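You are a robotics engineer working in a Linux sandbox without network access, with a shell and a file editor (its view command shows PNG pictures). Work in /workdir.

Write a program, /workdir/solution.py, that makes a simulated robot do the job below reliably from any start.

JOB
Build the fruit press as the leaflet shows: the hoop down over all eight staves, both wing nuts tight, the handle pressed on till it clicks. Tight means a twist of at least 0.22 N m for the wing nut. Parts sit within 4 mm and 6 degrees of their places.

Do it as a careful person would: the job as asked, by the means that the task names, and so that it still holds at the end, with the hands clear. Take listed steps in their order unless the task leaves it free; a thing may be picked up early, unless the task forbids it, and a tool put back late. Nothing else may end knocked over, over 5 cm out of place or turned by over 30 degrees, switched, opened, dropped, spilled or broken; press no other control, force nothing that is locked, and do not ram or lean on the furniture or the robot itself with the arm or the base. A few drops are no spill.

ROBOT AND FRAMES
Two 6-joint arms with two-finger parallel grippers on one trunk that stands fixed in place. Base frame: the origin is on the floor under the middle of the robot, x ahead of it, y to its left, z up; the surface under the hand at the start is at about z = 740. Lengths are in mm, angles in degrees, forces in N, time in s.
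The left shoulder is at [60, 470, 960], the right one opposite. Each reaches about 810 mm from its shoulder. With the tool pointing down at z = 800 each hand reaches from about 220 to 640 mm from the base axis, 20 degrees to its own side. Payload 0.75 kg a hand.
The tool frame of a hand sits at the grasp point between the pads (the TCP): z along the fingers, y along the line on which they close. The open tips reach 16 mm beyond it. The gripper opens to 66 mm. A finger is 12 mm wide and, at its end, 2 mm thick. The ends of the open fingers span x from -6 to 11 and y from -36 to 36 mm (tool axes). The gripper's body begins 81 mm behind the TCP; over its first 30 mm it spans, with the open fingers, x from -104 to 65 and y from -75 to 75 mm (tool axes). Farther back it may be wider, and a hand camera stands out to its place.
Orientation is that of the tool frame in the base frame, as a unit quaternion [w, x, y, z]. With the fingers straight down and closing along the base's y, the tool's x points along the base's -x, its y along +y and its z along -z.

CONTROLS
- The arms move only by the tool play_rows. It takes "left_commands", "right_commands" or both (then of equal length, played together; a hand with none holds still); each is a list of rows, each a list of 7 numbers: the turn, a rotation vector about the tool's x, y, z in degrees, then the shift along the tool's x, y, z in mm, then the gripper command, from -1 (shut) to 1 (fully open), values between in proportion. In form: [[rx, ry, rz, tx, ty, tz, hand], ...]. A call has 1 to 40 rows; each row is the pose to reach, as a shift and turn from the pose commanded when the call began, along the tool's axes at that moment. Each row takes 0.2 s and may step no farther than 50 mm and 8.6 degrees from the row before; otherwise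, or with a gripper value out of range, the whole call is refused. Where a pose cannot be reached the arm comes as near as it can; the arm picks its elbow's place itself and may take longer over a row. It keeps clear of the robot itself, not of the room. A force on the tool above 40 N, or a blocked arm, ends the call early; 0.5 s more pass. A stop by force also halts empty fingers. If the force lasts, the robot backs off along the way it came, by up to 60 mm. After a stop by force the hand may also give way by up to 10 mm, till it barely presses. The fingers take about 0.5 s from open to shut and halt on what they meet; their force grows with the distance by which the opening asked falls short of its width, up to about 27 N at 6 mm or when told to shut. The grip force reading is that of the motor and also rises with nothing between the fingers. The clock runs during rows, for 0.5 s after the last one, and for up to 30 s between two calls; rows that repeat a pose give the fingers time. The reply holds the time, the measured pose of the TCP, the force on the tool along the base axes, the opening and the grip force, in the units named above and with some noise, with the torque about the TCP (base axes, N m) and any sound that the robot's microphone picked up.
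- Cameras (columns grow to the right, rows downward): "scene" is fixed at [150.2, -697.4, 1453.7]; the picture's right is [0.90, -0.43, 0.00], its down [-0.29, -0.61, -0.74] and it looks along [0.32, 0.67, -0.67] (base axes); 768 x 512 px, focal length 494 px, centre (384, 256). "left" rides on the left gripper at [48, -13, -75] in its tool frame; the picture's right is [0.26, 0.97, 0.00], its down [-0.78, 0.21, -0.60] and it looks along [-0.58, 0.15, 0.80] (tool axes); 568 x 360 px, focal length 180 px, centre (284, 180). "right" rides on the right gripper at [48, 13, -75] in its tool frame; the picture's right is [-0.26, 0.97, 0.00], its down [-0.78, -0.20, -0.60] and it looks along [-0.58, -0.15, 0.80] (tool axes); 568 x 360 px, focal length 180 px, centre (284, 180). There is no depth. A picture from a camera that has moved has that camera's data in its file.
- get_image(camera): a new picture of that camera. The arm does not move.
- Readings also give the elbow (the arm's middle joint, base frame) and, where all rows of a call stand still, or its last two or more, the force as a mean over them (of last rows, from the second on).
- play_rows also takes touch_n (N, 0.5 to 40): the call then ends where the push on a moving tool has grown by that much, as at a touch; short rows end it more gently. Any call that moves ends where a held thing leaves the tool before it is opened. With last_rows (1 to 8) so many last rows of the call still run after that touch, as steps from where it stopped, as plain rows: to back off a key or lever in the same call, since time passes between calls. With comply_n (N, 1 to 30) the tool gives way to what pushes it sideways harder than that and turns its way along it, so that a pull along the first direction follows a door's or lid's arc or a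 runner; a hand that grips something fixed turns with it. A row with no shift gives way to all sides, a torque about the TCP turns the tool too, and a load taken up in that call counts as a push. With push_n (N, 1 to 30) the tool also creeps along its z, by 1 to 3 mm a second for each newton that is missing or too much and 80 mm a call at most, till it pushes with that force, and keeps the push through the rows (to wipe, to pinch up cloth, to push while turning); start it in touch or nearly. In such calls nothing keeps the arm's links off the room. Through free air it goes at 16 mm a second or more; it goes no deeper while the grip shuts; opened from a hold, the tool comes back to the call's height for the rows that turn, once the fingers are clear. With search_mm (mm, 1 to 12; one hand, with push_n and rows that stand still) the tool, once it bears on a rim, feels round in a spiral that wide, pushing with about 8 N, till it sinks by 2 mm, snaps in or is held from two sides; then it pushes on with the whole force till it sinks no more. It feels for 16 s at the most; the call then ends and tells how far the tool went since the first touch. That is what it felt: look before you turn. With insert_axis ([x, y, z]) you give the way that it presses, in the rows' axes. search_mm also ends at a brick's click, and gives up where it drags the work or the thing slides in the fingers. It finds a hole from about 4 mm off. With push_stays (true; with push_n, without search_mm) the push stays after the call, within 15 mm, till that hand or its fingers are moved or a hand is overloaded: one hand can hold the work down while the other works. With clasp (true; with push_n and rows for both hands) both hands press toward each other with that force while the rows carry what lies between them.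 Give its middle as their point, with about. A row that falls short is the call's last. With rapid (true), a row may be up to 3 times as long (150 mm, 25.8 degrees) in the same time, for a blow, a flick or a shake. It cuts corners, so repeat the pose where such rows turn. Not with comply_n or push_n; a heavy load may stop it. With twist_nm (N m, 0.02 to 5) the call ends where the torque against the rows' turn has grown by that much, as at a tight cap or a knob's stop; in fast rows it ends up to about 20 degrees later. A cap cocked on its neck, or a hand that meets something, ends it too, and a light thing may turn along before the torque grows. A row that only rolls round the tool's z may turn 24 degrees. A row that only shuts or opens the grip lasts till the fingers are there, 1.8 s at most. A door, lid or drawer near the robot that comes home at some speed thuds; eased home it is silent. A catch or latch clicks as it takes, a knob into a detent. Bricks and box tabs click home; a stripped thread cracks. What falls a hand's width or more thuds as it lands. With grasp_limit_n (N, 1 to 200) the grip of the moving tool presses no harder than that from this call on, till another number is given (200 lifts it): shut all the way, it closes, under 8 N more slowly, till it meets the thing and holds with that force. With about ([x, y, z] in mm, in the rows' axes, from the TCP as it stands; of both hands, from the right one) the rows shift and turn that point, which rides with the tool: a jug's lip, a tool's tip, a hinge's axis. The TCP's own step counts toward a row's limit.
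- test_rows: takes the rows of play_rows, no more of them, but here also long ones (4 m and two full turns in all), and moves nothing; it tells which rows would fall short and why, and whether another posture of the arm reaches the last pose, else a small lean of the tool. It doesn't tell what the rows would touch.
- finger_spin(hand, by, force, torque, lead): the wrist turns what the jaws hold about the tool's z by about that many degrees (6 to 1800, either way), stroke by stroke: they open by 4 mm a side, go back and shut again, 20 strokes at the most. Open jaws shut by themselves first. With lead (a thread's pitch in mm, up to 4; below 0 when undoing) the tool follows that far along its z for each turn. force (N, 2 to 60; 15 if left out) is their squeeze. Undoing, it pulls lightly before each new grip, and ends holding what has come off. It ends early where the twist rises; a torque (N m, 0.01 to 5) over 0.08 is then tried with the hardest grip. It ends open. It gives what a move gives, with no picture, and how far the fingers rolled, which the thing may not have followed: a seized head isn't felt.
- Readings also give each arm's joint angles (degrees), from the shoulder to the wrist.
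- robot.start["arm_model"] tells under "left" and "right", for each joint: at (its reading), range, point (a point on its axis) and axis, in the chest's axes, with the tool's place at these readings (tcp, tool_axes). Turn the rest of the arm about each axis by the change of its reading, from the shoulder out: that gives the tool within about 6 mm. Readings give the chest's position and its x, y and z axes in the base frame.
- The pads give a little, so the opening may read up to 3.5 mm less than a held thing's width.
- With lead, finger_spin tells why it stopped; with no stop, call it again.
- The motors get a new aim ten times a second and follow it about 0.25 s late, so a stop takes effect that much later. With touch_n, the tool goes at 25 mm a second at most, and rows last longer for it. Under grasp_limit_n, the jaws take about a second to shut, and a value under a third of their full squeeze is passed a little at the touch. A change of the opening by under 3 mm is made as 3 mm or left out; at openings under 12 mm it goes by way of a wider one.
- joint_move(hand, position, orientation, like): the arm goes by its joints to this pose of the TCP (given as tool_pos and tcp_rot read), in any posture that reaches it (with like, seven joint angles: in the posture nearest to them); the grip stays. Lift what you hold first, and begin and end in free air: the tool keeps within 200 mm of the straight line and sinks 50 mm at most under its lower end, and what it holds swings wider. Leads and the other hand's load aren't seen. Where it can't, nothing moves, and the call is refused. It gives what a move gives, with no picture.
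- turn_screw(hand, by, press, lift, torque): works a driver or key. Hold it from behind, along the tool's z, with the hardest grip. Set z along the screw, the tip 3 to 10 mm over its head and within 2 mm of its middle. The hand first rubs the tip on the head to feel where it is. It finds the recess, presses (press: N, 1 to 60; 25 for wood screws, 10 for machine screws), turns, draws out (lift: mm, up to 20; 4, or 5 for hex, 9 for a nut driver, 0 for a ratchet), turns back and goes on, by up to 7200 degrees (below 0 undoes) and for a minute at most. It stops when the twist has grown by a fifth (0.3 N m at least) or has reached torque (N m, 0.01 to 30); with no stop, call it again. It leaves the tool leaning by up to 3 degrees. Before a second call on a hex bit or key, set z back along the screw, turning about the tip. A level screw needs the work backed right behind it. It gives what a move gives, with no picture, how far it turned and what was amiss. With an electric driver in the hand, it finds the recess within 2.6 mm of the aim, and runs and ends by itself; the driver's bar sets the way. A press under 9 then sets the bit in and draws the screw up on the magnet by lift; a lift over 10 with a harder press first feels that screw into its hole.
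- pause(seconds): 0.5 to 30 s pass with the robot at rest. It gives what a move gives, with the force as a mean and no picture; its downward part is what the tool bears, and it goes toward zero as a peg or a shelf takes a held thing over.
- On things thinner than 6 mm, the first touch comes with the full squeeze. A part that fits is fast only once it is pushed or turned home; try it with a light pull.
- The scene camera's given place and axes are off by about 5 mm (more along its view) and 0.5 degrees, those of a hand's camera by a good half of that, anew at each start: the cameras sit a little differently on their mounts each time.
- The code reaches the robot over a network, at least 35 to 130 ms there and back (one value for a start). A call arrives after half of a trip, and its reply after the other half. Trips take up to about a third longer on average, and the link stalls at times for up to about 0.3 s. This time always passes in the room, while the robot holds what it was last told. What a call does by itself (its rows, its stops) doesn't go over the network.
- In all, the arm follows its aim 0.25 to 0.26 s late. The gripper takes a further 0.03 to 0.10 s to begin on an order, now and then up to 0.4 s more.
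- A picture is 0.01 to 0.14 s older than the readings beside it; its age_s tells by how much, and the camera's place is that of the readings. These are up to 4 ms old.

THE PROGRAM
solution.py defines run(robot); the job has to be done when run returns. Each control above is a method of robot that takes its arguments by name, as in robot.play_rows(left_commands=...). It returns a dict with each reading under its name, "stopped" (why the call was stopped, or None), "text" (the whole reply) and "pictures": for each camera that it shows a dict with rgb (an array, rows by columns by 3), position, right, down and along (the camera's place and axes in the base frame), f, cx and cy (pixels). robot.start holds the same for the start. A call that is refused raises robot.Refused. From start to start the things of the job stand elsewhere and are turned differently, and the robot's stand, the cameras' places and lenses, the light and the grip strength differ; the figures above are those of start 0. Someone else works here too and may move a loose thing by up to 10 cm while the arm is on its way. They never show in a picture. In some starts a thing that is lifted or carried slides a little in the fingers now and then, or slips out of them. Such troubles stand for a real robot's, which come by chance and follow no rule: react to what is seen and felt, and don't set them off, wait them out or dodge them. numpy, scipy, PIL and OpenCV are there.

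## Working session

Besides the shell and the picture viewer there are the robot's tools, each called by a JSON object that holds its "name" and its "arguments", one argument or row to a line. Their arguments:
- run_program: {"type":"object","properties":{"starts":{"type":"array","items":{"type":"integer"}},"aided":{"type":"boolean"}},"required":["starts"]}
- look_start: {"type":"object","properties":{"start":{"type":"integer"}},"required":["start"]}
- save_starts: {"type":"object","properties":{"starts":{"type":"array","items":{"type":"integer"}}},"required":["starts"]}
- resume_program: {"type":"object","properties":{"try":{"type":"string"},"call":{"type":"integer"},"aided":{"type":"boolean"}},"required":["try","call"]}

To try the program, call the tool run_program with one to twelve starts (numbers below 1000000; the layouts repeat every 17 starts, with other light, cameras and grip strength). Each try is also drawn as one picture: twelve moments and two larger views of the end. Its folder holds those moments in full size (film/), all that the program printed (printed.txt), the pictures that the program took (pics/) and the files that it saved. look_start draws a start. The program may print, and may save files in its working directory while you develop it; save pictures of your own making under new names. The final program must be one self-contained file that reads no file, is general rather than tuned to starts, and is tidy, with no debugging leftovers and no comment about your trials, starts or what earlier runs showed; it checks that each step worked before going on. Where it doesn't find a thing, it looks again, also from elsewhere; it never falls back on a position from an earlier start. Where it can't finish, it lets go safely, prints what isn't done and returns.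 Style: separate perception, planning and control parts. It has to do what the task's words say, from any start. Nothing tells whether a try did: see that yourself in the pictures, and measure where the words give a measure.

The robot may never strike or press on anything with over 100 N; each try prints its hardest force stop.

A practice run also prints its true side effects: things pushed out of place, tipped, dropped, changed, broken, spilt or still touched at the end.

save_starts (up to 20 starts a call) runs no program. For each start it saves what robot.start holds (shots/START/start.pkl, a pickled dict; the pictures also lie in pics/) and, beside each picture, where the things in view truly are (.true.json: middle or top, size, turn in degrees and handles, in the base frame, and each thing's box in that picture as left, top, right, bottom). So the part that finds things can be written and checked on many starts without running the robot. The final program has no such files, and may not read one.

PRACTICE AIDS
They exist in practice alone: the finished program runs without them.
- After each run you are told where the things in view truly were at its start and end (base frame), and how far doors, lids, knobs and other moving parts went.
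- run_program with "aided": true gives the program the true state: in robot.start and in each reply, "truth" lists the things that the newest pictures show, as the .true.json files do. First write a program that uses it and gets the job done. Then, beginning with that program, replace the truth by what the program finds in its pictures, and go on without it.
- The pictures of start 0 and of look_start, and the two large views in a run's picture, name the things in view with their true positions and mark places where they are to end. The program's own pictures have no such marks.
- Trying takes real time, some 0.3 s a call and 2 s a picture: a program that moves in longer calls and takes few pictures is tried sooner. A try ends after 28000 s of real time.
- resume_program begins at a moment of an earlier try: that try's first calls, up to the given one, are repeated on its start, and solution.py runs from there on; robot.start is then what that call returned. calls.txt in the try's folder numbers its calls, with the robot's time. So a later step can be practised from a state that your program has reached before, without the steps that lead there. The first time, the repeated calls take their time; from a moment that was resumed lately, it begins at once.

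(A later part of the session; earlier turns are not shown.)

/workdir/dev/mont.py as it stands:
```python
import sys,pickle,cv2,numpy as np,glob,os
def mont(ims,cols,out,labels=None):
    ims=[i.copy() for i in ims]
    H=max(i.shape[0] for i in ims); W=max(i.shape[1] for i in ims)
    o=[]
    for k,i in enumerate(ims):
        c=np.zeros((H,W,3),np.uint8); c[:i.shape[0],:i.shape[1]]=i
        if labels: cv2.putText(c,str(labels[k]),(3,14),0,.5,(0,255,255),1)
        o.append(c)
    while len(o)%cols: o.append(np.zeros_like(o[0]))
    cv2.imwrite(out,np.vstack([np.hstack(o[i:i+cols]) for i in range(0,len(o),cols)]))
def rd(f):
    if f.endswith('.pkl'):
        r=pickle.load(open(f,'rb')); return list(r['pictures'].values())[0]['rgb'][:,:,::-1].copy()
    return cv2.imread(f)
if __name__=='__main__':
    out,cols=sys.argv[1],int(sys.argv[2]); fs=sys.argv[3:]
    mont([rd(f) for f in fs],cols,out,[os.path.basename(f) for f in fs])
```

View /workdir/runs/034_start3/film.png

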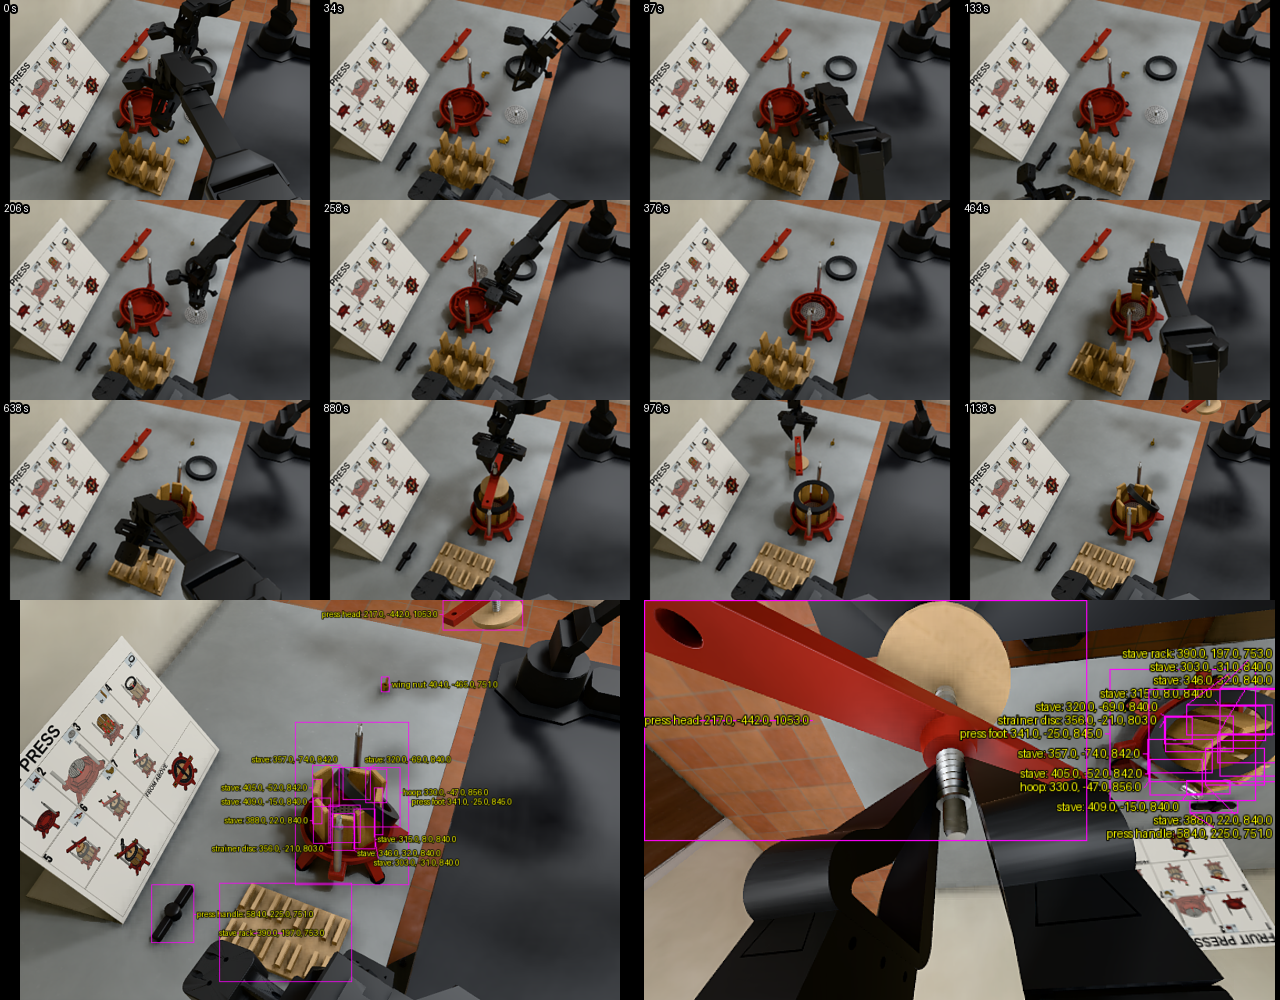

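```bash
cd /workdir; grep -v '#' runs/034_start3/log.txt | awk '$1>=554 && $1<=660' | cut -c1-160
```

```text
554 track foot 0.58 718 moved [-0.4  0.4 -0.4] [-0.   0.1  0. ]
554 track hoop 0.75 331 moved [ 1.5  4.  -0.7] [ 0.2 -0.1  0.3]
554 == LEFT hoop [361.6 -21.1 883.9] -104 [([356.0, -19.0, 885.0], -31.0, 0)] foot [([341.0, -25.0, 845.0], -81.0, 0)]
554 ===== STEP fit_head
554 checkpoint
554 checkpoint
554 == GRASP head right boss 20 0.0 cost 0.2 open 52 [ 630.7 -314.4  800.5]
556 track head 0.75 352 moved [-0.1 -0.3  2.4] [ 0.6 -0.3  0.2]
557   step to [ 628.  -321.4  831.1] miss [ 2.1 -2.5  4.7] F [-3.6 -0.2  0.6] gap 51.7
558   step to [ 628.  -321.4  831.1] miss [ 0.6 -0.6  0.7] F [-1.8 -0.6  0.2] gap 51.7
559 track head 0.75 353 moved [ 0.1 -0.1  0.1] [-0.1  0.1  0. ]
560   step to [ 630.1 -316.5  817.2] miss [-1.1  0.1 -0.1] F [-7.8 -1.1  1.3] gap 51.7
561   step to [ 631.4 -313.3  807.8] miss [-0.3  0.1 -0.8] F [-7.6 -2.1  0.7] gap 51.7
563   grip 0 30.5
564   step to [ 630.9 -314.3  750.5] miss [0.8 1.6 1.7] F [ 8.9  1.2 -6.9] gap 30.4
565   step to [ 630.9 -314.3  760.5] miss [-0.3  1.3 -0.1] F [ 7.8  1.1 -7.2] gap 30.4
566   step to [ 630.9 -314.3  772.5] miss [-3.8  0.  -4.2] F [ 0.9 -0.1 -7.4] gap 30.4
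566 == LEAVE foot cost 0.49 open 52 [361.7 -21.1 876.2]
568 held head 0.62 256 [ 4.2 -0.  -0.4  0.3  0.4  0. ]
568 track foot 0.53 22 moved [ 0.2 -1.9 -0.3] [0.1 0.1 0.2]
569   step to [361.7 -21.1 909.4] miss [ 2.5 -2.5  4.3] F [ 0.3 -0.2 -2.2] gap 30.4
570   step to [361.7 -21.1 909.4] miss [ 0.9 -1.7 -0.9] F [-5.3 -6.  -6.3] gap 30.4
571   step to [361.7 -21.1 909.4] miss [ 0.8 -2.1 -0.9] F [-3.2 -5.2 -6.4] gap 30.4
572   step to [361.7 -21.1 909.4] miss [ 0.2 -0.3  0.2] F [-3.6 -5.  -5.4] gap 30.4
573 held head 0.65 256 [ 4.3 -0.  -0.5  0.3  0.3 -0. ]
573 track foot 0.66 11 moved [-1.1 -0.5  0. ] [ 0.2  0.3 -0.2]
574   step to [361.7 -21.1 905.4] miss [1.2 2.1 4.6] F [ 4.4  4.6 -2.8] gap 30.4
575   step to [361.7 -21.1 905.4] miss [0.4 0.7 1.5] F [ 4.9  5.3 -2.9] gap 30.4
576   step to [361.7 -21.1 902.1] miss [1.3 0.3 1.4] F [-0.1 -2.5 -0.3] gap 30.4
577   step to [361.7 -21.1 898.7] miss [1.1 0.2 4.7] F [-0.7 -3.5  4. ] gap 30.4
578   step to [361.7 -21.1 895.4] miss [2.9 2.6 8. ] F [ 1.2 -0.4 10. ] gap 30.4
579   step to [361.7 -21.1 895.4] miss [3.  2.9 8. ] F [ 0.9 -1.  12.7] gap 30.4
580   step to [361.7 -21.1 895.4] miss [3.  2.9 8.1] F [ 0.4 -1.2  9.8] gap 30.4
581   step to [361.7 -21.1 895.4] miss [3.  2.8 8.1] F [-0.5 -3.5 12. ] gap 30.4
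582 held head 0.65 254 [ 4.3 -0.1 -0.4 -0.1  0.4  0.2]
582 track foot 0.62 26 moved [ 0.3 -0.7 -0.3] [0.2 0.1 0.1]
584   step to [362.  -21.9 909.1] miss [-1.2 -1.4 -1.4] F [ 0.9  0.4 -7.3] gap 30.4
585   step to [362.  -21.9 909.1] miss [ 1.1 -1.8  2.3] F [-3.9 -5.9 -6. ] gap 30.4
586   step to [362.  -21.9 909.1] miss [ 0.2 -0.6  2.7] F [-4.7 -6.9 -6.8] gap 30.4
587 held head 0.63 258 [ 4.3 -0.2 -0.3 -0.1  0.2  0.4]
587 track foot 0.66 16 moved [ 0.  -0.5  0.3] [ 0.   0.1 -0.3]
588   step to [362.  -21.9 905.1] miss [-0.3 -0.4  1.9] F [-2.  -2.3 -3.6] gap 30.4
589   step to [362.  -21.9 901.8] miss [0.2 1.2 3.3] F [-0.1  0.5 -1.8] gap 30.4
590   step to [362.  -21.9 898.5] miss [1.1 2.9 4.7] F [1.8 2.8 5.8] gap 30.4
591   step to [362.  -21.9 895.1] miss [1.2 3.2 8. ] F [ 2.   0.8 10.3] gap 30.4
592   step to [362.  -21.9 895.1] miss [1.3 3.4 8. ] F [-0.2  1.4 11. ] gap 30.4
593   step to [362.  -21.9 895.1] miss [1.5 3.5 8. ] F [ 1.3  0.6 12. ] gap 30.4
594   step to [362.  -21.9 895.1] miss [1.8 3.5 8.1] F [ 0.9  1.6 14.1] gap 30.4
595 held head 0.64 253 [ 4.2 -0.2 -0.4 -0.2  0.7  0.4]
595 track foot 0.6 27 moved [-1.7  1.6  0.3] [0.2 0.1 0.3]
597   step to [361.5 -20.4 909.4] miss [-1.5 -2.9 -4.2] F [-3.1 -3.4 -8. ] gap 30.4
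598   step to [361.5 -20.4 909.4] miss [-0.5 -1.2  2. ] F [-3.7 -4.9 -6.5] gap 30.4
599 held head 0.62 257 [ 4.3 -0.2 -0.3 -0.2  0.4  0.5]
599 track foot 0.65 12 moved [-0.7 -0.1 -0.1] [-0.2 -0.   0.1]
600   step to [361.5 -20.4 905.4] miss [1.7 1.4 5.4] F [ 1.1  0.2 -2.3] gap 30.4
601   step to [361.5 -20.4 905.4] miss [0.8 0.1 3.7] F [-1.1 -0.6 -3.1] gap 30.4
602   step to [361.5 -20.4 905.4] miss [0.9 0.3 2.1] F [ 0.2  0.1 -1.7] gap 30.4
603   step to [361.5 -20.4 902.1] miss [-0.1 -0.3  1.2] F [-1.5 -0.3 -1.6] gap 30.4
604   step to [361.5 -20.4 898.8] miss [0.2 1.1 4.4] F [-0.4  0.1  2.8] gap 30.4
605   step to [361.5 -20.4 895.4] miss [1.6 3.4 7.8] F [1. 1. 9.] gap 30.4
606   step to [361.5 -20.4 895.4] miss [1.8 3.5 7.8] F [ 1.   0.9 10.9] gap 30.2
607   step to [361.5 -20.4 895.4] miss [1.9 3.5 7.9] F [-1.7 -2.   8.6] gap 30.2
608   step to [361.5 -20.4 895.4] miss [1.9 3.5 7.9] F [-0.4 -0.5 12.9] gap 30.2
609 held head 0.64 250 [ 4.2 -0.2 -0.3 -0.3  1.1  0.5]
609 track foot 0.49 29 moved [ 1.  -0.7 -0.1] [-0.2 -0.1 -0.4]
611   step to [360.1 -20.9 909.3] miss [ 2.4 -1.1  2.1] F [ 4.1  4.3 -5.9] gap 30.4
612   step to [360.1 -20.9 909.3] miss [ 1.3 -3.5  1.7] F [-4.  -4.5 -4.4] gap 30.4
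613   step to [360.1 -20.9 909.3] miss [ 1.1 -1.9  1. ] F [-3.9 -5.6 -6.6] gap 30.4
614   step to [360.1 -20.9 909.3] miss [ 1.4 -0.9  1.5] F [-4.3 -7.3 -7. ] gap 30.4
615 held head 0.64 254 [ 4.2 -0.2 -0.2 -0.3  0.7  0.6]
615 track foot 0.66 14 moved [-0.5 -0.4  0. ] [ 0.   0.1 -0.3]
616   step to [360.1 -20.9 905.3] miss [0.4 0.3 1.8] F [-1.4 -1.4 -3.4] gap 30.4
617   step to [360.1 -20.9 902. ] miss [-0.2  0.1  1.6] F [ 1.   0.4 -2.1] gap 30.4
618   step to [360.1 -20.9 898.7] miss [0.7 2.1 4.6] F [1.2 0.2 4.5] gap 30.2
619   step to [360.1 -20.9 895.3] miss [1.1 3.5 8.2] F [2.8 1.3 9.8] gap 30.2
620   step to [360.1 -20.9 895.3] miss [1.6 3.9 8.2] F [ 2.5  1.5 11.2] gap 30.2
621   step to [360.1 -20.9 895.3] miss [1.6 3.7 8.3] F [-2.1 -1.6  7.8] gap 30.2
622   step to [360.1 -20.9 895.3] miss [1.6 3.7 8.3] F [ 0.6  0.8 11.9] gap 30.2
623 held head 0.64 249 [ 4.1 -0.3 -0.2 -0.3  1.3  0.9]
623 track foot 0.59 19 moved [ 0.9 -0.5 -0.1] [ 0.   0.  -0.1]
625   step to [361.3 -19.7 909.3] miss [-1.  -3.5 -2.4] F [-2.9 -3.3 -6.9] gap 30.2
626   step to [361.3 -19.7 909.3] miss [ 0.5 -1.4  3.2] F [-4.2 -6.2 -6.7] gap 30.2
627   step to [361.3 -19.7 909.3] miss [ 1.6 -0.1  3.7] F [-0.1  0.1 -2.7] gap 30.2
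628   step to [361.3 -19.7 909.3] miss [ 1.8 -0.1  2.7] F [-1.6 -1.9 -4. ] gap 30.2
629 held head 0.63 253 [ 4.3 -0.3 -0.  -0.3  0.8  0.9]
629 track foot 0.55 21 moved [ 0.5 -0.4 -0. ] [ 0.   0.  -0.1]
630   step to [361.3 -19.7 905.3] miss [1.3 0.2 1.5] F [-0.1 -0.2 -2.1] gap 30.2
631   step to [361.3 -19.7 905.3] miss [ 0.4 -1.1 -1.3] F [-4.3 -7.5 -6.9] gap 30.2
632   step to [361.3 -19.7 905.3] miss [ 0.6 -0.4 -1.4] F [ 5.3  6.2 -4.1] gap 30.2
633   step to [361.3 -19.7 902. ] miss [1.  0.3 1.9] F [ 4.5  5.3 -3.6] gap 30.2
634   step to [361.3 -19.7 898.7] miss [1.4 0.2 4.5] F [5.5 6.3 0.1] gap 30.2
635   step to [361.3 -19.7 895.3] miss [1.7 2.7 7.9] F [ 0.  -2.3  4.6] gap 30.2
636   step to [361.3 -19.7 895.3] miss [1.8 3.2 7.9] F [-0.9 -2.5  6.4] gap 30.2
637   step to [361.3 -19.7 895.3] miss [1.8 3.2 7.9] F [-2.2 -4.5  8.2] gap 30.2
638   step to [361.3 -19.7 895.3] miss [1.7 3.  7.9] F [ 0.3 -2.3 10.9] gap 30.2
639 held head 0.65 249 [ 4.2 -0.3  0.  -0.4  1.2  1. ]
639 track foot 0.64 21 moved [ 0.5 -1.3  0. ] [-0.1  0.1 -0.6]
641   step to [361.3 -22.1 909.3] miss [0.9 0.2 2.3] F [ 3.2  4.2 -6.2] gap 30.2
642 held head 0.62 250 [ 4.2 -0.3  0.1 -0.4  1.1  1.1]
642 track foot 0.65 11 moved [ 0.3 -0.1 -0. ] [ 0.   0.1 -0.2]
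643   step to [361.3 -22.1 905.3] miss [ 0.2 -2.9  3.2] F [-2.4 -2.5 -5. ] gap 30.2
644   step to [361.3 -22.1 905.3] miss [ 0.7 -1.   2. ] F [-1.7 -2.7 -5.6] gap 30.2
645   step to [361.3 -22.1 905.3] miss [-1.  -1.1 -0.1] F [-5.7 -4.9 -6. ] gap 30.2
646   step to [361.3 -22.1 905.3] miss [-1.  -0.7 -0.6] F [-5.8 -5.4 -6.2] gap 30.2
647   step to [361.3 -22.1 902. ] miss [1.  1.6 1.7] F [-0.1  1.  -2.6] gap 30.2
648   step to [361.3 -22.1 898.7] miss [1.6 2.6 4.6] F [2.4 3.  5.9] gap 30.2
649   step to [361.3 -22.1 895.3] miss [2.  3.1 8. ] F [2.1 1.2 8.1] gap 30.2
650   step to [361.3 -22.1 895.3] miss [2.1 3.4 8. ] F [ 1.9  2.3 10.4] gap 30.2
651   step to [361.3 -22.1 895.3] miss [2.3 2.9 8.1] F [-1.4 -1.1  6.4] gap 30.2
652   step to [361.3 -22.1 895.3] miss [2.3 3.1 8.1] F [ 1.3  1.  12.5] gap 30.2
653 held head 0.64 248 [ 4.2 -0.3 -0.  -0.4  1.3  1.2]
653 track foot 0.62 23 moved [-1.4  0.7  0.1] [0.1 0.1 0.2]
654 !! Trying again: the head does not go in.
656   step to [363.1 -21.1 943.5] miss [-1.7 -2.1 -1.6] F [ 0.7  1.4 -7.4] gap 30.2
656 == LEAVE None cost 1.2 open 52 [ 515. -285.  740.]
658 held head 0.7 286 [ 6.3 -0.2  0.6  0.  -5.8  1.5]
659   step to [ 515. -285.  748.] miss [0.8 2.4 0.6] F [ 1.8  1.4 -3.7] gap 30.1
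660   step to [ 515. -285.  748.] miss [-0.2  2.2 -0.7] F [ 3.   1.7 -3.6] gap 30.1
```

```bash
cd /workdir; cat dev/show.py; ls runs/034_start3/ | grep -E "^05[5-9]|^069|^081"; python3 dev/show.py 034_start3 2 0554_foot 0559_head 0573_held 0573_foot 0582_held! 0595_held!
```

```text
"""show.py run cols pattern... : overlays of saved fits"""
from calib import *
def rundir(r): return sorted(glob.glob(f'/workdir/runs/{r}*'))[-1]
if __name__=='__main__':
    d=rundir(sys.argv[1]); cols=int(sys.argv[2]); ims=[]
    for pat in sys.argv[3:]:
        full=pat.endswith('!'); pat=pat.rstrip('!')
        for f in sorted(glob.glob(f'{d}/{pat}*.view')):
            v=loadview(f); D=v.d
            if 'hidden' in D: v.hidden=np.unpackbits(D['hidden'])[:v.hidden.size].reshape(v.size)
            W=1500//cols
            im=draw(v,[(KINDS[D['kind']].shape,D['place'])] if 'kind' in D else [],others=[(KINDS[k].shape,p) for k,p in D.get('others',[])],maxw=(W,W*.75),pad=25,box=(0,0,v.size[1],v.size[0]) if full else None)
            cv2.putText(im,os.path.basename(f)[:-5],(3,14),0,.5,(255,255,0),1); ims.append(im)
    tile(ims,cols)
0554_foot.view
0554_hoop.view
0556_head.view
0559_head.view
0568_foot.view
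0568_held_head.view
0573_foot.view
0573_held_head.view
0582_foot.view
0582_held_head.view
0587_foot.view
0587_held_head.view
0595_foot.view
0595_held_head.view
0599_foot.view
0599_held_head.view
0690_foot.view
0690_held_head.view
0692_foot.view
0692_held_head.view
0813_foot.view
0813_held_head.view
0816_foot.view
0816_held_head.view
```

View /workdir/v/a.png

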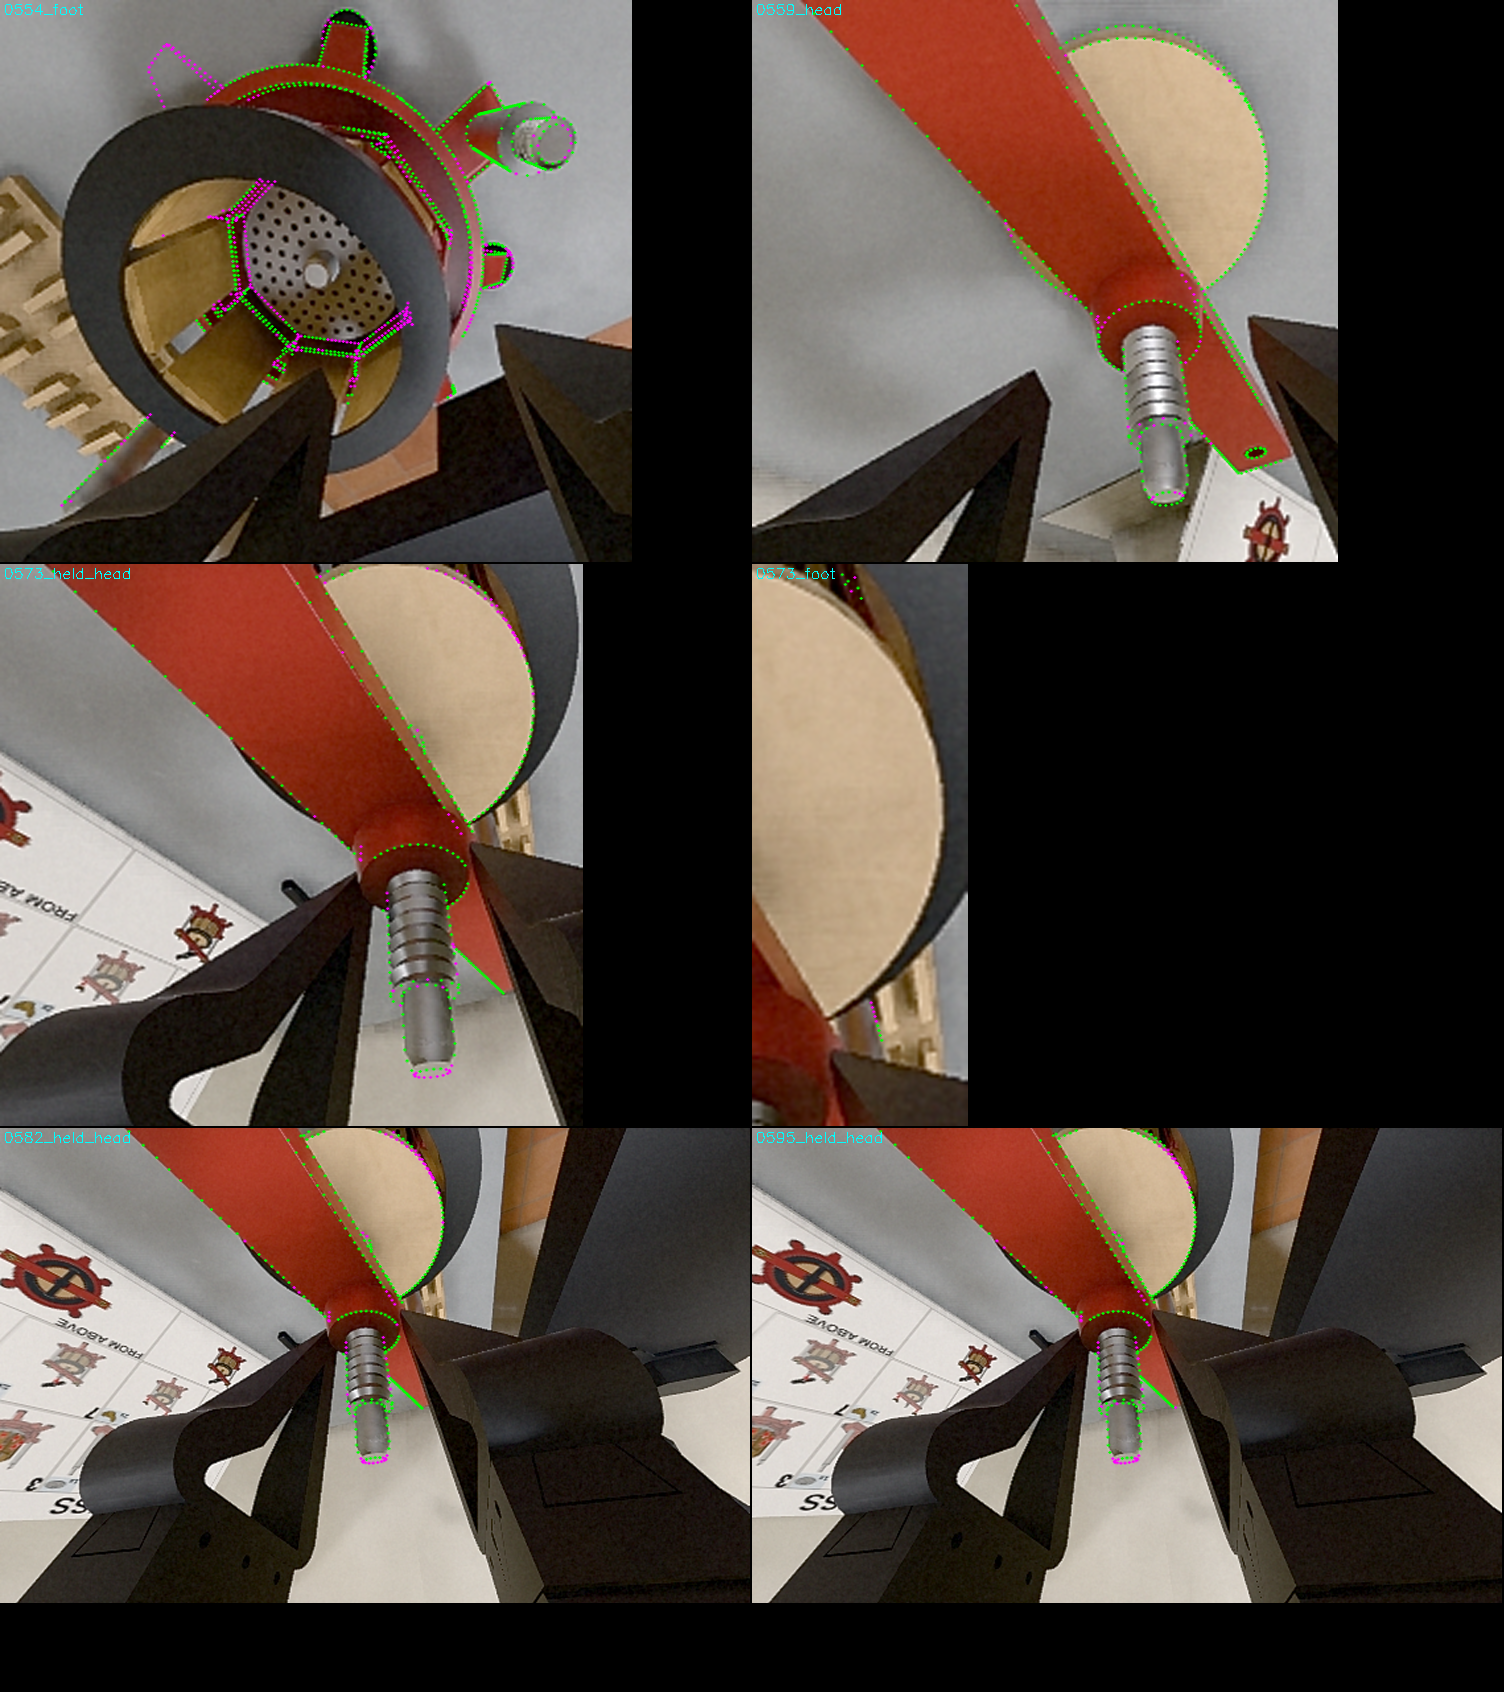

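```bash
cd /workdir; grep -v '#' runs/034_start3/log.txt | awk '$1>=795 && $1<=906' | grep -v "step to" | cut -c1-160; grep -v '#' runs/034_start3/log.txt | awk '$1>=880 && $1<=904' | cut -c1-160; grep -n "stopped" runs/034_start3/log.txt | cut -c1-200
```

```text
795 track head 0.76 334 moved [0.1 2.6 2.6] [-0.4 -0.1  0.1]
795 == LEFT head [ 515.1 -282.4  803.1] 112 [([509.0, -284.0, 800.0], 112.0, 0)] foot [([341.0, -25.0, 845.0], -81.0, 0)]
795 checkpoint
795 == GRASP head right boss 10 0.0 cost 0.05 open 52 [ 515.1 -282.4  803.1]
798 track head 0.76 348 moved [ 1.8 -2.2  0. ] [ 0.7  0.1 -0.2]
800 track head 0.76 298 moved [-0.   0.1 -0.1] [ 0.2 -0.   0.1]
808   grip 0 29.1
811 == LEAVE foot cost 4.48 open 52 [362.2 -20.3 876.1]
813 held head 0.4 259 [ 1.3 -0.3 20.  -1.7  4.8  1.3]
813 track foot 0.48 55 moved [-0.9  0.7 -0.3] [ 0.1  0.  -0.1]
816 held head 0.47 267 [ 8.   0.6 20.3 -0.6  4.9  0.7]
816 track foot 0.58 41 moved [-0.3 -0.4  0.1] [-0.1 -0.1 -0.2]
828 held head 0.61 262 [ 7.2 -0.  17.6  0.4  5.5  1.6]
828 track foot 0.5 44 moved [ 0.3 -0.8  0. ] [-0.1 -0.1 -0. ]
834 held head 0.6 258 [ 7.  -0.1 17.8  0.4  5.2  1.9]
834 track foot 0.42 40 moved [0.5 0.3 0.6] [ 0.1  0.2 -0.1]
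843 held head 0.61 263 [ 7.1  0.1 17.9  0.   5.7  2. ]
843 track foot 0.5 37 moved [-0.1 -0.1 -0.6] [-0.  -0.1  0. ]
848 held head 0.62 265 [ 7.1  0.  18.   0.1  5.7  2.1]
848 track foot 0.45 30 moved [-0.5  0.2 -0.1] [ 0.   0.1 -0. ]
857 held head 0.61 261 [ 7.3  0.1 17.5 -0.3  6.2  2.1]
857 track foot 0.52 35 moved [-0.1 -0.2 -0. ] [-0.  -0.1  0. ]
862 held head 0.63 262 [ 7.3  0.1 18.1  0.1  5.8  2.1]
862 track foot 0.4 30 moved [0.8 0.6 0.6] [0.  0.2 0.2]
870 held head 0.61 260 [ 7.3  0.1 17.5 -0.   6.3  2.1]
870 track foot 0.63 27 moved [-0.1 -0.7 -0.4] [-0.1 -0.1 -0.2]
874 held head 0.61 262 [ 7.2  0.  17.6  0.   6.3  2.1]
874 track foot 0.51 34 moved [-0.6 -0.  -0.1] [ 0.1  0.  -0.1]
885 held head 0.63 261 [ 7.4  0.1 17.6 -0.   6.8  2.3]
885 track foot 0.64 30 moved [ 0.6 -0.   0.3] [-0.  -0.1  0.1]
890 held head 0.61 262 [ 7.4 -0.  17.3  0.1  6.8  2.5]
890 track foot 0.46 33 moved [-0.1  0.4 -0.1] [ 0.   0.1 -0. ]
900 held head 0.6 254 [ 7.5  0.1 17.1 -0.1  7.4  2.4]
900 track foot 0.62 27 moved [-0.3 -0.5 -0.1] [-0.1 -0.1 -0. ]
901 !! Trying again: the head does not go in.
880   step to [361.1 -19.4 898.4] miss [2.2 0.6 5.4] F [6.3 7.  0.6] gap 14.5
881   step to [361.1 -19.4 895.1] miss [3.  1.8 8.7] F [-0.5 -2.4  6.2] gap 14.5
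882   step to [361.1 -19.4 895.1] miss [2.9 2.2 8.7] F [ 1.5 -1.8  9.3] gap 14.5
883   step to [361.1 -19.4 895.1] miss [2.9 2.2 8.7] F [-0.6 -3.9 10.2] gap 14.5
884   step to [361.1 -19.4 895.1] miss [2.9 2.1 8.8] F [-0.7 -4.  12.9] gap 14.5
885 held head 0.63 261 [ 7.4  0.1 17.6 -0.   6.8  2.3]
885 track foot 0.64 30 moved [ 0.6 -0.   0.3] [-0.  -0.1  0.1]
887   step to [361.7 -21.8 909.4] miss [ 0.3 -2.7 -2.7] F [-0.6 -0.8 -7.4] gap 14.5
888   step to [361.7 -21.8 909.4] miss [ 0.6 -2.5 -1.5] F [-0.2  0.8 -6.1] gap 14.5
889   step to [361.7 -21.8 909.4] miss [ 1.6 -0.4  2.4] F [-1.3 -1.7 -6.7] gap 14.5
890 held head 0.61 262 [ 7.4 -0.  17.3  0.1  6.8  2.5]
890 track foot 0.46 33 moved [-0.1  0.4 -0.1] [ 0.   0.1 -0. ]
891   step to [361.7 -21.4 905.3] miss [1.4 0.3 4.1] F [ 6.6 10.3 -2.5] gap 14.5
892   step to [361.7 -21.4 905.3] miss [0.  1.2 3.3] F [-2.  -0.9 -4.5] gap 14.5
893   step to [361.7 -21.4 905.3] miss [-0.9  0.2  2.2] F [-5.4 -7.7 -7.3] gap 14.5
894   step to [361.7 -21.4 902. ] miss [0.5 1.3 3. ] F [-2.  -1.2 -2.1] gap 14.5
895   step to [361.7 -21.4 898.6] miss [1.3 2.  5.3] F [3.9 1.8 7.6] gap 14.5
896   step to [361.7 -21.4 895.3] miss [1.6 2.5 8.6] F [ 2.8  2.2 10.6] gap 14.5
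897   step to [361.7 -21.4 895.3] miss [1.6 3.4 8.5] F [ 1.7  1.7 11.2] gap 14.5
898   step to [361.7 -21.4 895.3] miss [1.5 3.4 8.6] F [-3.6 -4.7  7.3] gap 14.5
899   step to [361.7 -21.4 895.3] miss [1.6 2.7 8.5] F [-3.8 -4.6 11.6] gap 14.5
900 held head 0.6 254 [ 7.5  0.1 17.1 -0.1  7.4  2.4]
900 track foot 0.62 27 moved [-0.3 -0.5 -0.1] [-0.1 -0.1 -0. ]
901 !! Trying again: the head does not go in.
903   step to [ 363.7  -27.2 1025.6] miss [ 0.9 -1.7 -0.3] F [ 0.8  1.5 -7.3] gap 14.5
358:188    # play_rows ['stopped in row 2 (right hand): the arm was blocked; the commanded pose is now the measured one'] {"right joints allow a turn about the tool's z of": [210.0, -140.0], 'stops so
```

```bash
cd /workdir; grep -v '#' runs/034_start3/log.txt | awk '$1>=798 && $1<=816' | cut -c1-160; python3 dev/show.py 034_start3 3 0556_head 0800_head 0813_held 0828_held 0690_held 0692_foot
```

```text
798 track head 0.76 348 moved [ 1.8 -2.2  0. ] [ 0.7  0.1 -0.2]
799   step to [ 518.2 -288.   832.3] miss [1.2 1.  4.5] F [1.2 0.7 2.7] gap 52.2
800 track head 0.76 298 moved [-0.   0.1 -0.1] [ 0.2 -0.   0.1]
801   step to [ 517.2 -285.4  817.4] miss [ 0.5 -0.7  1.5] F [ 0.2 -0.7  2. ] gap 52.2
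802   step to [ 516.5 -283.7  807.5] miss [ 0.6 -1.6  1.2] F [ 0.9 -0.2  1.7] gap 52.2
803   step to [ 516.5 -283.7  807.5] miss [-0.9  1.2 -0.8] F [-6.3 -2.9  0.9] gap 52.2
804   step to [ 516.5 -283.7  807.5] miss [-1.   1.1 -1.2] F [-5.3 -0.3  0.4] gap 52.2
805   step to [ 516.5 -283.7  807.5] miss [-0.7  1.4 -0.3] F [-6.3 -2.5 -0.4] gap 52.2
806   step to [ 516.5 -283.7  807.5] miss [0.5 1.2 0.4] F [ 6.5  2.7 -1.5] gap 52.2
808   grip 0 29.1
809   step to [ 516.8 -283.9  750.5] miss [0.5 2.6 2.9] F [ 3.6  0.8 -7.5] gap 28.9
810   step to [ 516.8 -283.9  760.5] miss [-2.7  1.2 -1.7] F [ 1.   0.9 -8.3] gap 28.9
811   step to [ 516.8 -283.9  772.5] miss [-1.  -0.4 -0.8] F [ 1.5  0.8 -7.6] gap 28.8
811 == LEAVE foot cost 4.48 open 52 [362.2 -20.3 876.1]
813 held head 0.4 259 [ 1.3 -0.3 20.  -1.7  4.8  1.3]
813 track foot 0.48 55 moved [-0.9  0.7 -0.3] [ 0.1  0.  -0.1]
814   step to [361.3 -19.6 909. ] miss [ 2.4 -1.5  2.3] F [ 6.7  9.2 -2.6] gap 14.5
815   step to [361.3 -19.6 909. ] miss [1.1 0.  2.3] F [ 5.4  7.6 -2.2] gap 14.5
816 held head 0.47 267 [ 8.   0.6 20.3 -0.6  4.9  0.7]
816 track foot 0.58 41 moved [-0.3 -0.4  0.1] [-0.1 -0.1 -0.2]
```

View /workdir/v/a.png

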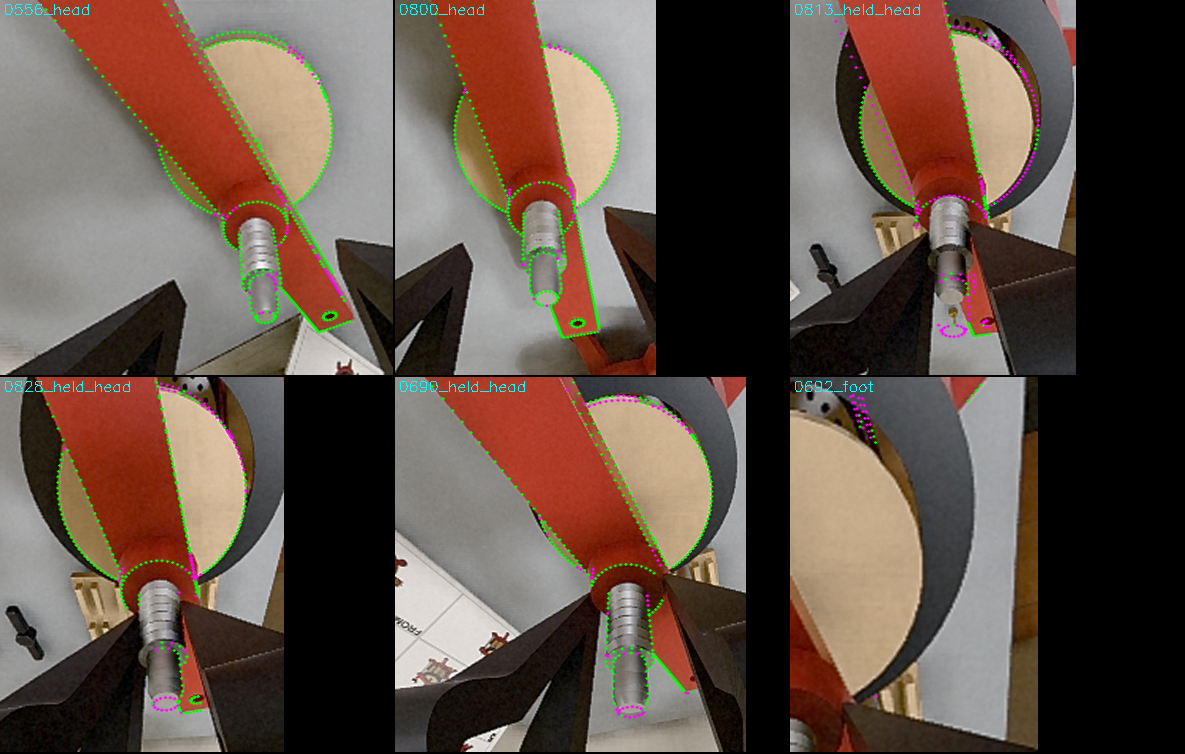

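```bash
cd /workdir; cat dev/calib.py | head -80; cat dev/lib.py dev/world.py dev/dry.py dev/build.sh
```

```text
from lib import *
load_src(globals())
np.set_printoptions(precision=2,suppress=True,linewidth=200)
def qp(r,h): q=r[h+'_tcp_rot']; return pose(Rotation.from_quat([*q[1:],q[0]]).as_matrix(), r[h+'_tool_pos'])
def draw(view,items,sc=3,box=None,gamma=.7,others=(),pad=12,maxw=None):
    im=(255*(view.rgb[:,:,::-1]/255.)**gamma).astype(np.uint8)
    os_=[Outline(view,s,T,2,[x for x in items if x[1] is not T]+list(others)) for s,T in items]
    os2=[(o,T) for o,(s,T) in zip(os_,items) if o.count]
    if box is None:
        if os2:
            P=np.vstack([o.pixels for o,T in os2]); x0,y0=np.maximum(P.min(0)-pad,0).astype(int); x1,y1=(P.max(0)+pad).astype(int)
        else: x0,y0,x1,y1=0,0,568,360
    else: x0,y0,x1,y1=box
    im=im[y0:y1,x0:x1]
    if maxw: sc=min(maxw[0]/im.shape[1],maxw[1]/im.shape[0])
    im=cv2.resize(im,None,fx=sc,fy=sc,interpolation=cv2.INTER_CUBIC)
    for o,T in os2:
        w=o.match(T,.7)[1]/np.maximum(o.weight,1e-6)
        for p,ww in zip(o.pixels,w):
            c=((p-(x0,y0)+.5)*sc-.5)*16
            cv2.circle(im,(int(c[0]),int(c[1])),14,(0,255,0) if ww>.5 else (255,0,255),-1,cv2.LINE_AA,4)
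    return im
def calibrate(build,par,obs,free,blurs=(3,2,1.5,1,1,.8,.8),spacing=2.5,sig=4.,verbose=True):
    """obs: list of dict(views, place, prior, cov, others, sub=[T...])"""
    par=dict(par); p0=dict(par); n=len(free)
    for blur in blurs:
        S=Shape(build(par),spacing)
        dV=[]
        for k in free:
            q=dict(par); q[k]+=.01
            V=np.vstack([b[0] for _,b in build(q)]); d=(V-S.vertices)/.01
            dV.append(d[S.ends[:,0]]*(1-S.share[:,None])+d[S.ends[:,1]]*S.share[:,None])
        dV=np.array(dV)
        H=np.eye(n)/sig**2; g=np.array([p0[k]-par[k] for k in free])/sig**2; sup=[]
        for o in obs:
            F=Fit(o['views'],S,o['prior'],o['cov'],o.get('others',()),start=o['place'],blurs=(blur,)); o['place']=F.place; o['fit']=F; sup.append(F.support)
            K=inv(o['cov']); A=K.copy(); a=-K@twist(inv(o['prior'])@F.place); B=np.zeros((6,n))
            for ol in F.outlines:
                gaps,w=ol.match(F.place,blur*.7); w=w/max(blur,1)**2; J=ol.jacobian(F.place)
                Jp=np.einsum('nj,knj->nk',J[:,:3],dV[:,ol.index])
                A+=J.T@(J*w[:,None]); a+=J.T@(gaps*w); B+=J.T@(Jp*w[:,None]); H+=Jp.T@(Jp*w[:,None]); g+=Jp.T@(gaps*w)
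            H-=B.T@inv(A)@B; g-=B.T@inv(A)@a; o['sch']=(inv(A),a,B)
        dx=np.linalg.solve(H,g)
        for o in obs: Ai,a,B=o['sch']; o['place']=o['place']@untwist(Ai@(a-B@dx))
        for k,d in zip(free,dx): par[k]+=d
        if verbose: print('blur',blur,'support',np.mean(sup).round(3),'step',np.abs(dx).max().round(2))
    sd=np.sqrt(np.diag(inv(H)))
    print(', '.join(f'{k}={par[k]:.1f}' for k in par)); print('weak:',{k:round(s,1) for k,s in zip(free,sd) if s>.4})
    return par
def mount_of(d,h):
    v=View(d['pictures'][h]); T=qp(d,h)
    F=Fit([v],jaws_shape(d[h+'_finger_gap']),T,spread(T,(2.5,2.5,4),.3,v.camera),blurs=(10,7,5,3,2,1,1))
    return inv(F.place)@v.camera, inv(T)@v.camera   # true, given camera in tool
_mc={}
def hview(run,name,start,gap=66):
    r=pickle.load(open(f'/workdir/runs/{run}/{name}.pkl','rb')); h=list(r['pictures'])[0]; p=r['pictures'][h]
    if (start,h) not in _mc: _mc[start,h]=mount_of(pickle.load(open(f'/workdir/shots/{start}/start.pkl','rb')),h)
    true,given=_mc[start,h]; tool=camera_of(p)@inv(given)
    v=View(p,tool@true,tool,gap); v.truth=r.get('truth'); v.hand=h
    return v
def tpose(t,off=(0,0)): return on_table(*t['centre'][:2],t['yaw'])@shift(*off)
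def thing(L,name): return [t for t in L if t['name']==name]
def loadview(f):
    d=pickle.load(open(f,'rb'))
    if 'png' in d: d['rgb']=cv2.imdecode(d['png'],1)
    v=View(dict(rgb=d['rgb'],f=d['f'],cx=d['middle'][0]+.5,cy=d['middle'][1]+.5),d['camera'],d['tool'],d['gap']); v.d=d
    return v
def tile(ims,cols,out='/workdir/v/a.png'):
    H=max(i.shape[0] for i in ims); W=max(i.shape[1] for i in ims)
    ims=[np.pad(i,((0,H-i.shape[0]+2),(0,W-i.shape[1]+2),(0,0))) for i in ims]
    ims+=[ims[0]*0]*(-len(ims)%cols)
    cv2.imwrite(out,np.vstack([np.hstack(ims[i:i+cols]) for i in range(0,len(ims),cols)]))
import os; os.environ["OMP_NUM_THREADS"]=os.environ["OPENBLAS_NUM_THREADS"]="1"
import glob,pickle,json,sys,os,time
def load_src(ns, only=None):
    for f in sorted(glob.glob('/workdir/src/*.py')):
        if only and os.path.basename(f)[0] not in only: continue
        exec(compile(open(f).read(),f,'exec'),ns)
def truth(s):
    T={}
    for c in ['scene','left','right']:
        for t in json.load(open(f'/workdir/shots/{s}/pics/000_{c}.true.json'))['things']: T[(t['name'],tuple(t['centre']))]=t
    return list(T.values())
def pic(f,cam=None):
    r=pickle.load(open(f,'rb')); P=r['pictures']
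    return P[cam] if cam else list(P.values())[0]
sys.path.insert(0,'/workdir/dev')
from mont import mont
NAMES={'press foot':'foot','strainer disc':'disc','stave':'stave','hoop':'hoop','press head':'head','wing nut':'nut','press handle':'handle','stave rack':'rack'}
LYING_NUT=KINDS['nut'].rests[1]
def true_place(t):
    k=NAMES[t['name']]; z=t['foot_top_z'][0]-TABLE_Z
    rest=shift(z=z) if z>1 else np.eye(4)
    if k=='nut' and t['tilt']>60: rest=LYING_NUT
    return on_table(*t['centre'][:2],t['yaw'])@(shift(0,13.5) if k=='foot' else rest),rest
def world_from_truth(L):
    return [Thing(KINDS[NAMES[t['name']]],*true_place(t)) for t in sorted(L,key=lambda t:t['name']!='press foot') if t['name'] in NAMES]
"""Plan-only dry run: dry.py starts..."""
exec(open('calib.py').read())
exec(open('world.py').read())
FRONT={0:216,1:216,2:222,3:202,4:262,5:262,6:212,7:266,8:222}
class DryArm:
    def __init__(s,robot,h): s.hand=h; s.tool=parked(h); s.load=None; s.opening=s.gap=66
    def joints_for(s,t): return inverse(s.hand,t)
    def glide(s,r): s.tool=forward(s.hand,r[-1])
    def withdraw(s): pass
Arm=DryArm
OUT=[]
def take(self,t,st):
    a=self.arms[st.hand]; a.opening=st.opening; t.place=st.place; self.travel(a,st.tools[3]); a.tool=st.tools[1]; a.load=t; OUT.append(f'skew{st.grasp.skew}') if st.grasp.skew else 0; a.grasp=st.grasp; a.held=inv(st.grasp.tool); a.gap=st.grasp.width; t.seat=None; self.c=st.cost
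def leave(self,st):
    a=self.arms[st.hand]; t=a.load; self.travel(a,st.tools[1]); t.put(st.place,st.berth.base,st.berth.entry); a.load=None; a.tool=st.tools[3]; a.opening=st.opening
    OUT.append(f"{t.name[:4]}:{st.hand[0]}{st.grasp.name[0]}{st.grasp.lean}({self.c:.0f},{st.cost:.0f})"+('' if st.berth.base else f'@{t.centre[0]:.0f},{t.centre[1]:.0f}'))
def draw_(self,foot,st,path):
    a=self.arms[st.hand]; a.opening=st.opening; self.travel(a,st.tools[3]); foot.place=on_table(*path[-1]+RNG.normal(size=3)*(4,4,4)); a.tool=foot.place@st.grasp.tool@shift(z=-55); OUT.append(f'draw:{st.hand[0]}{planar(foot.place).round().astype(int).tolist()}')
Hands.take,Hands.leave,Hands.draw=take,leave,draw_
def screw(self,a,n,h): OUT.append(f'screw{stretch(a.hand,a.tool):.0f}')
Hands.screw=screw; Hands.press=lambda *a:None
_go=Hands.go
def go(self,arm,target):
    try: _go(self,arm,target)
    except Trouble:
        cl=cloud_of(self.others(arm.load)); sol=gripper_solid(arm.hand,round(arm.opening))
        print('noway',arm.hand,arm.load and arm.load.name,OUT[-1],[(T[:3,3],inverse(arm.hand,T),sol.clearance(T,cl,30),arm_clearance(arm.hand,inverse(arm.hand,T),sol,cl,30)) for T in (arm.tool,target)]); raise
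Hands.go=go
def world(s):
    W=world_from_truth(truth(s%17)); rack=[t for t in W if t.name=='rack'][0]; W=[t for t in W if t.name!='stave']
    for g in slots(rack): t=Thing(KINDS['stave'],g[0].place); t.put(g[0].place,rack,g[0].entry); W.append(t)
    return W
if __name__=='__main__':
  for s in map(int,sys.argv[1:]):
    RNG=np.random.default_rng(s); J=Job(None); J.hands.things=world(s); J.hands.front=FRONT.get(s%17,240); J.steps.pop(0); OUT.clear(); t0=time.time(); J.run()
    print(s,' '.join(OUT),round(time.time()-t0),flush=True)
#!/bin/bash
# build.sh [extra files...] -> solution.py
cd /workdir; cat src/*.py "$@" > solution.py; python3 -c "import ast;ast.parse(open('solution.py').read())" && wc -l solution.py
```

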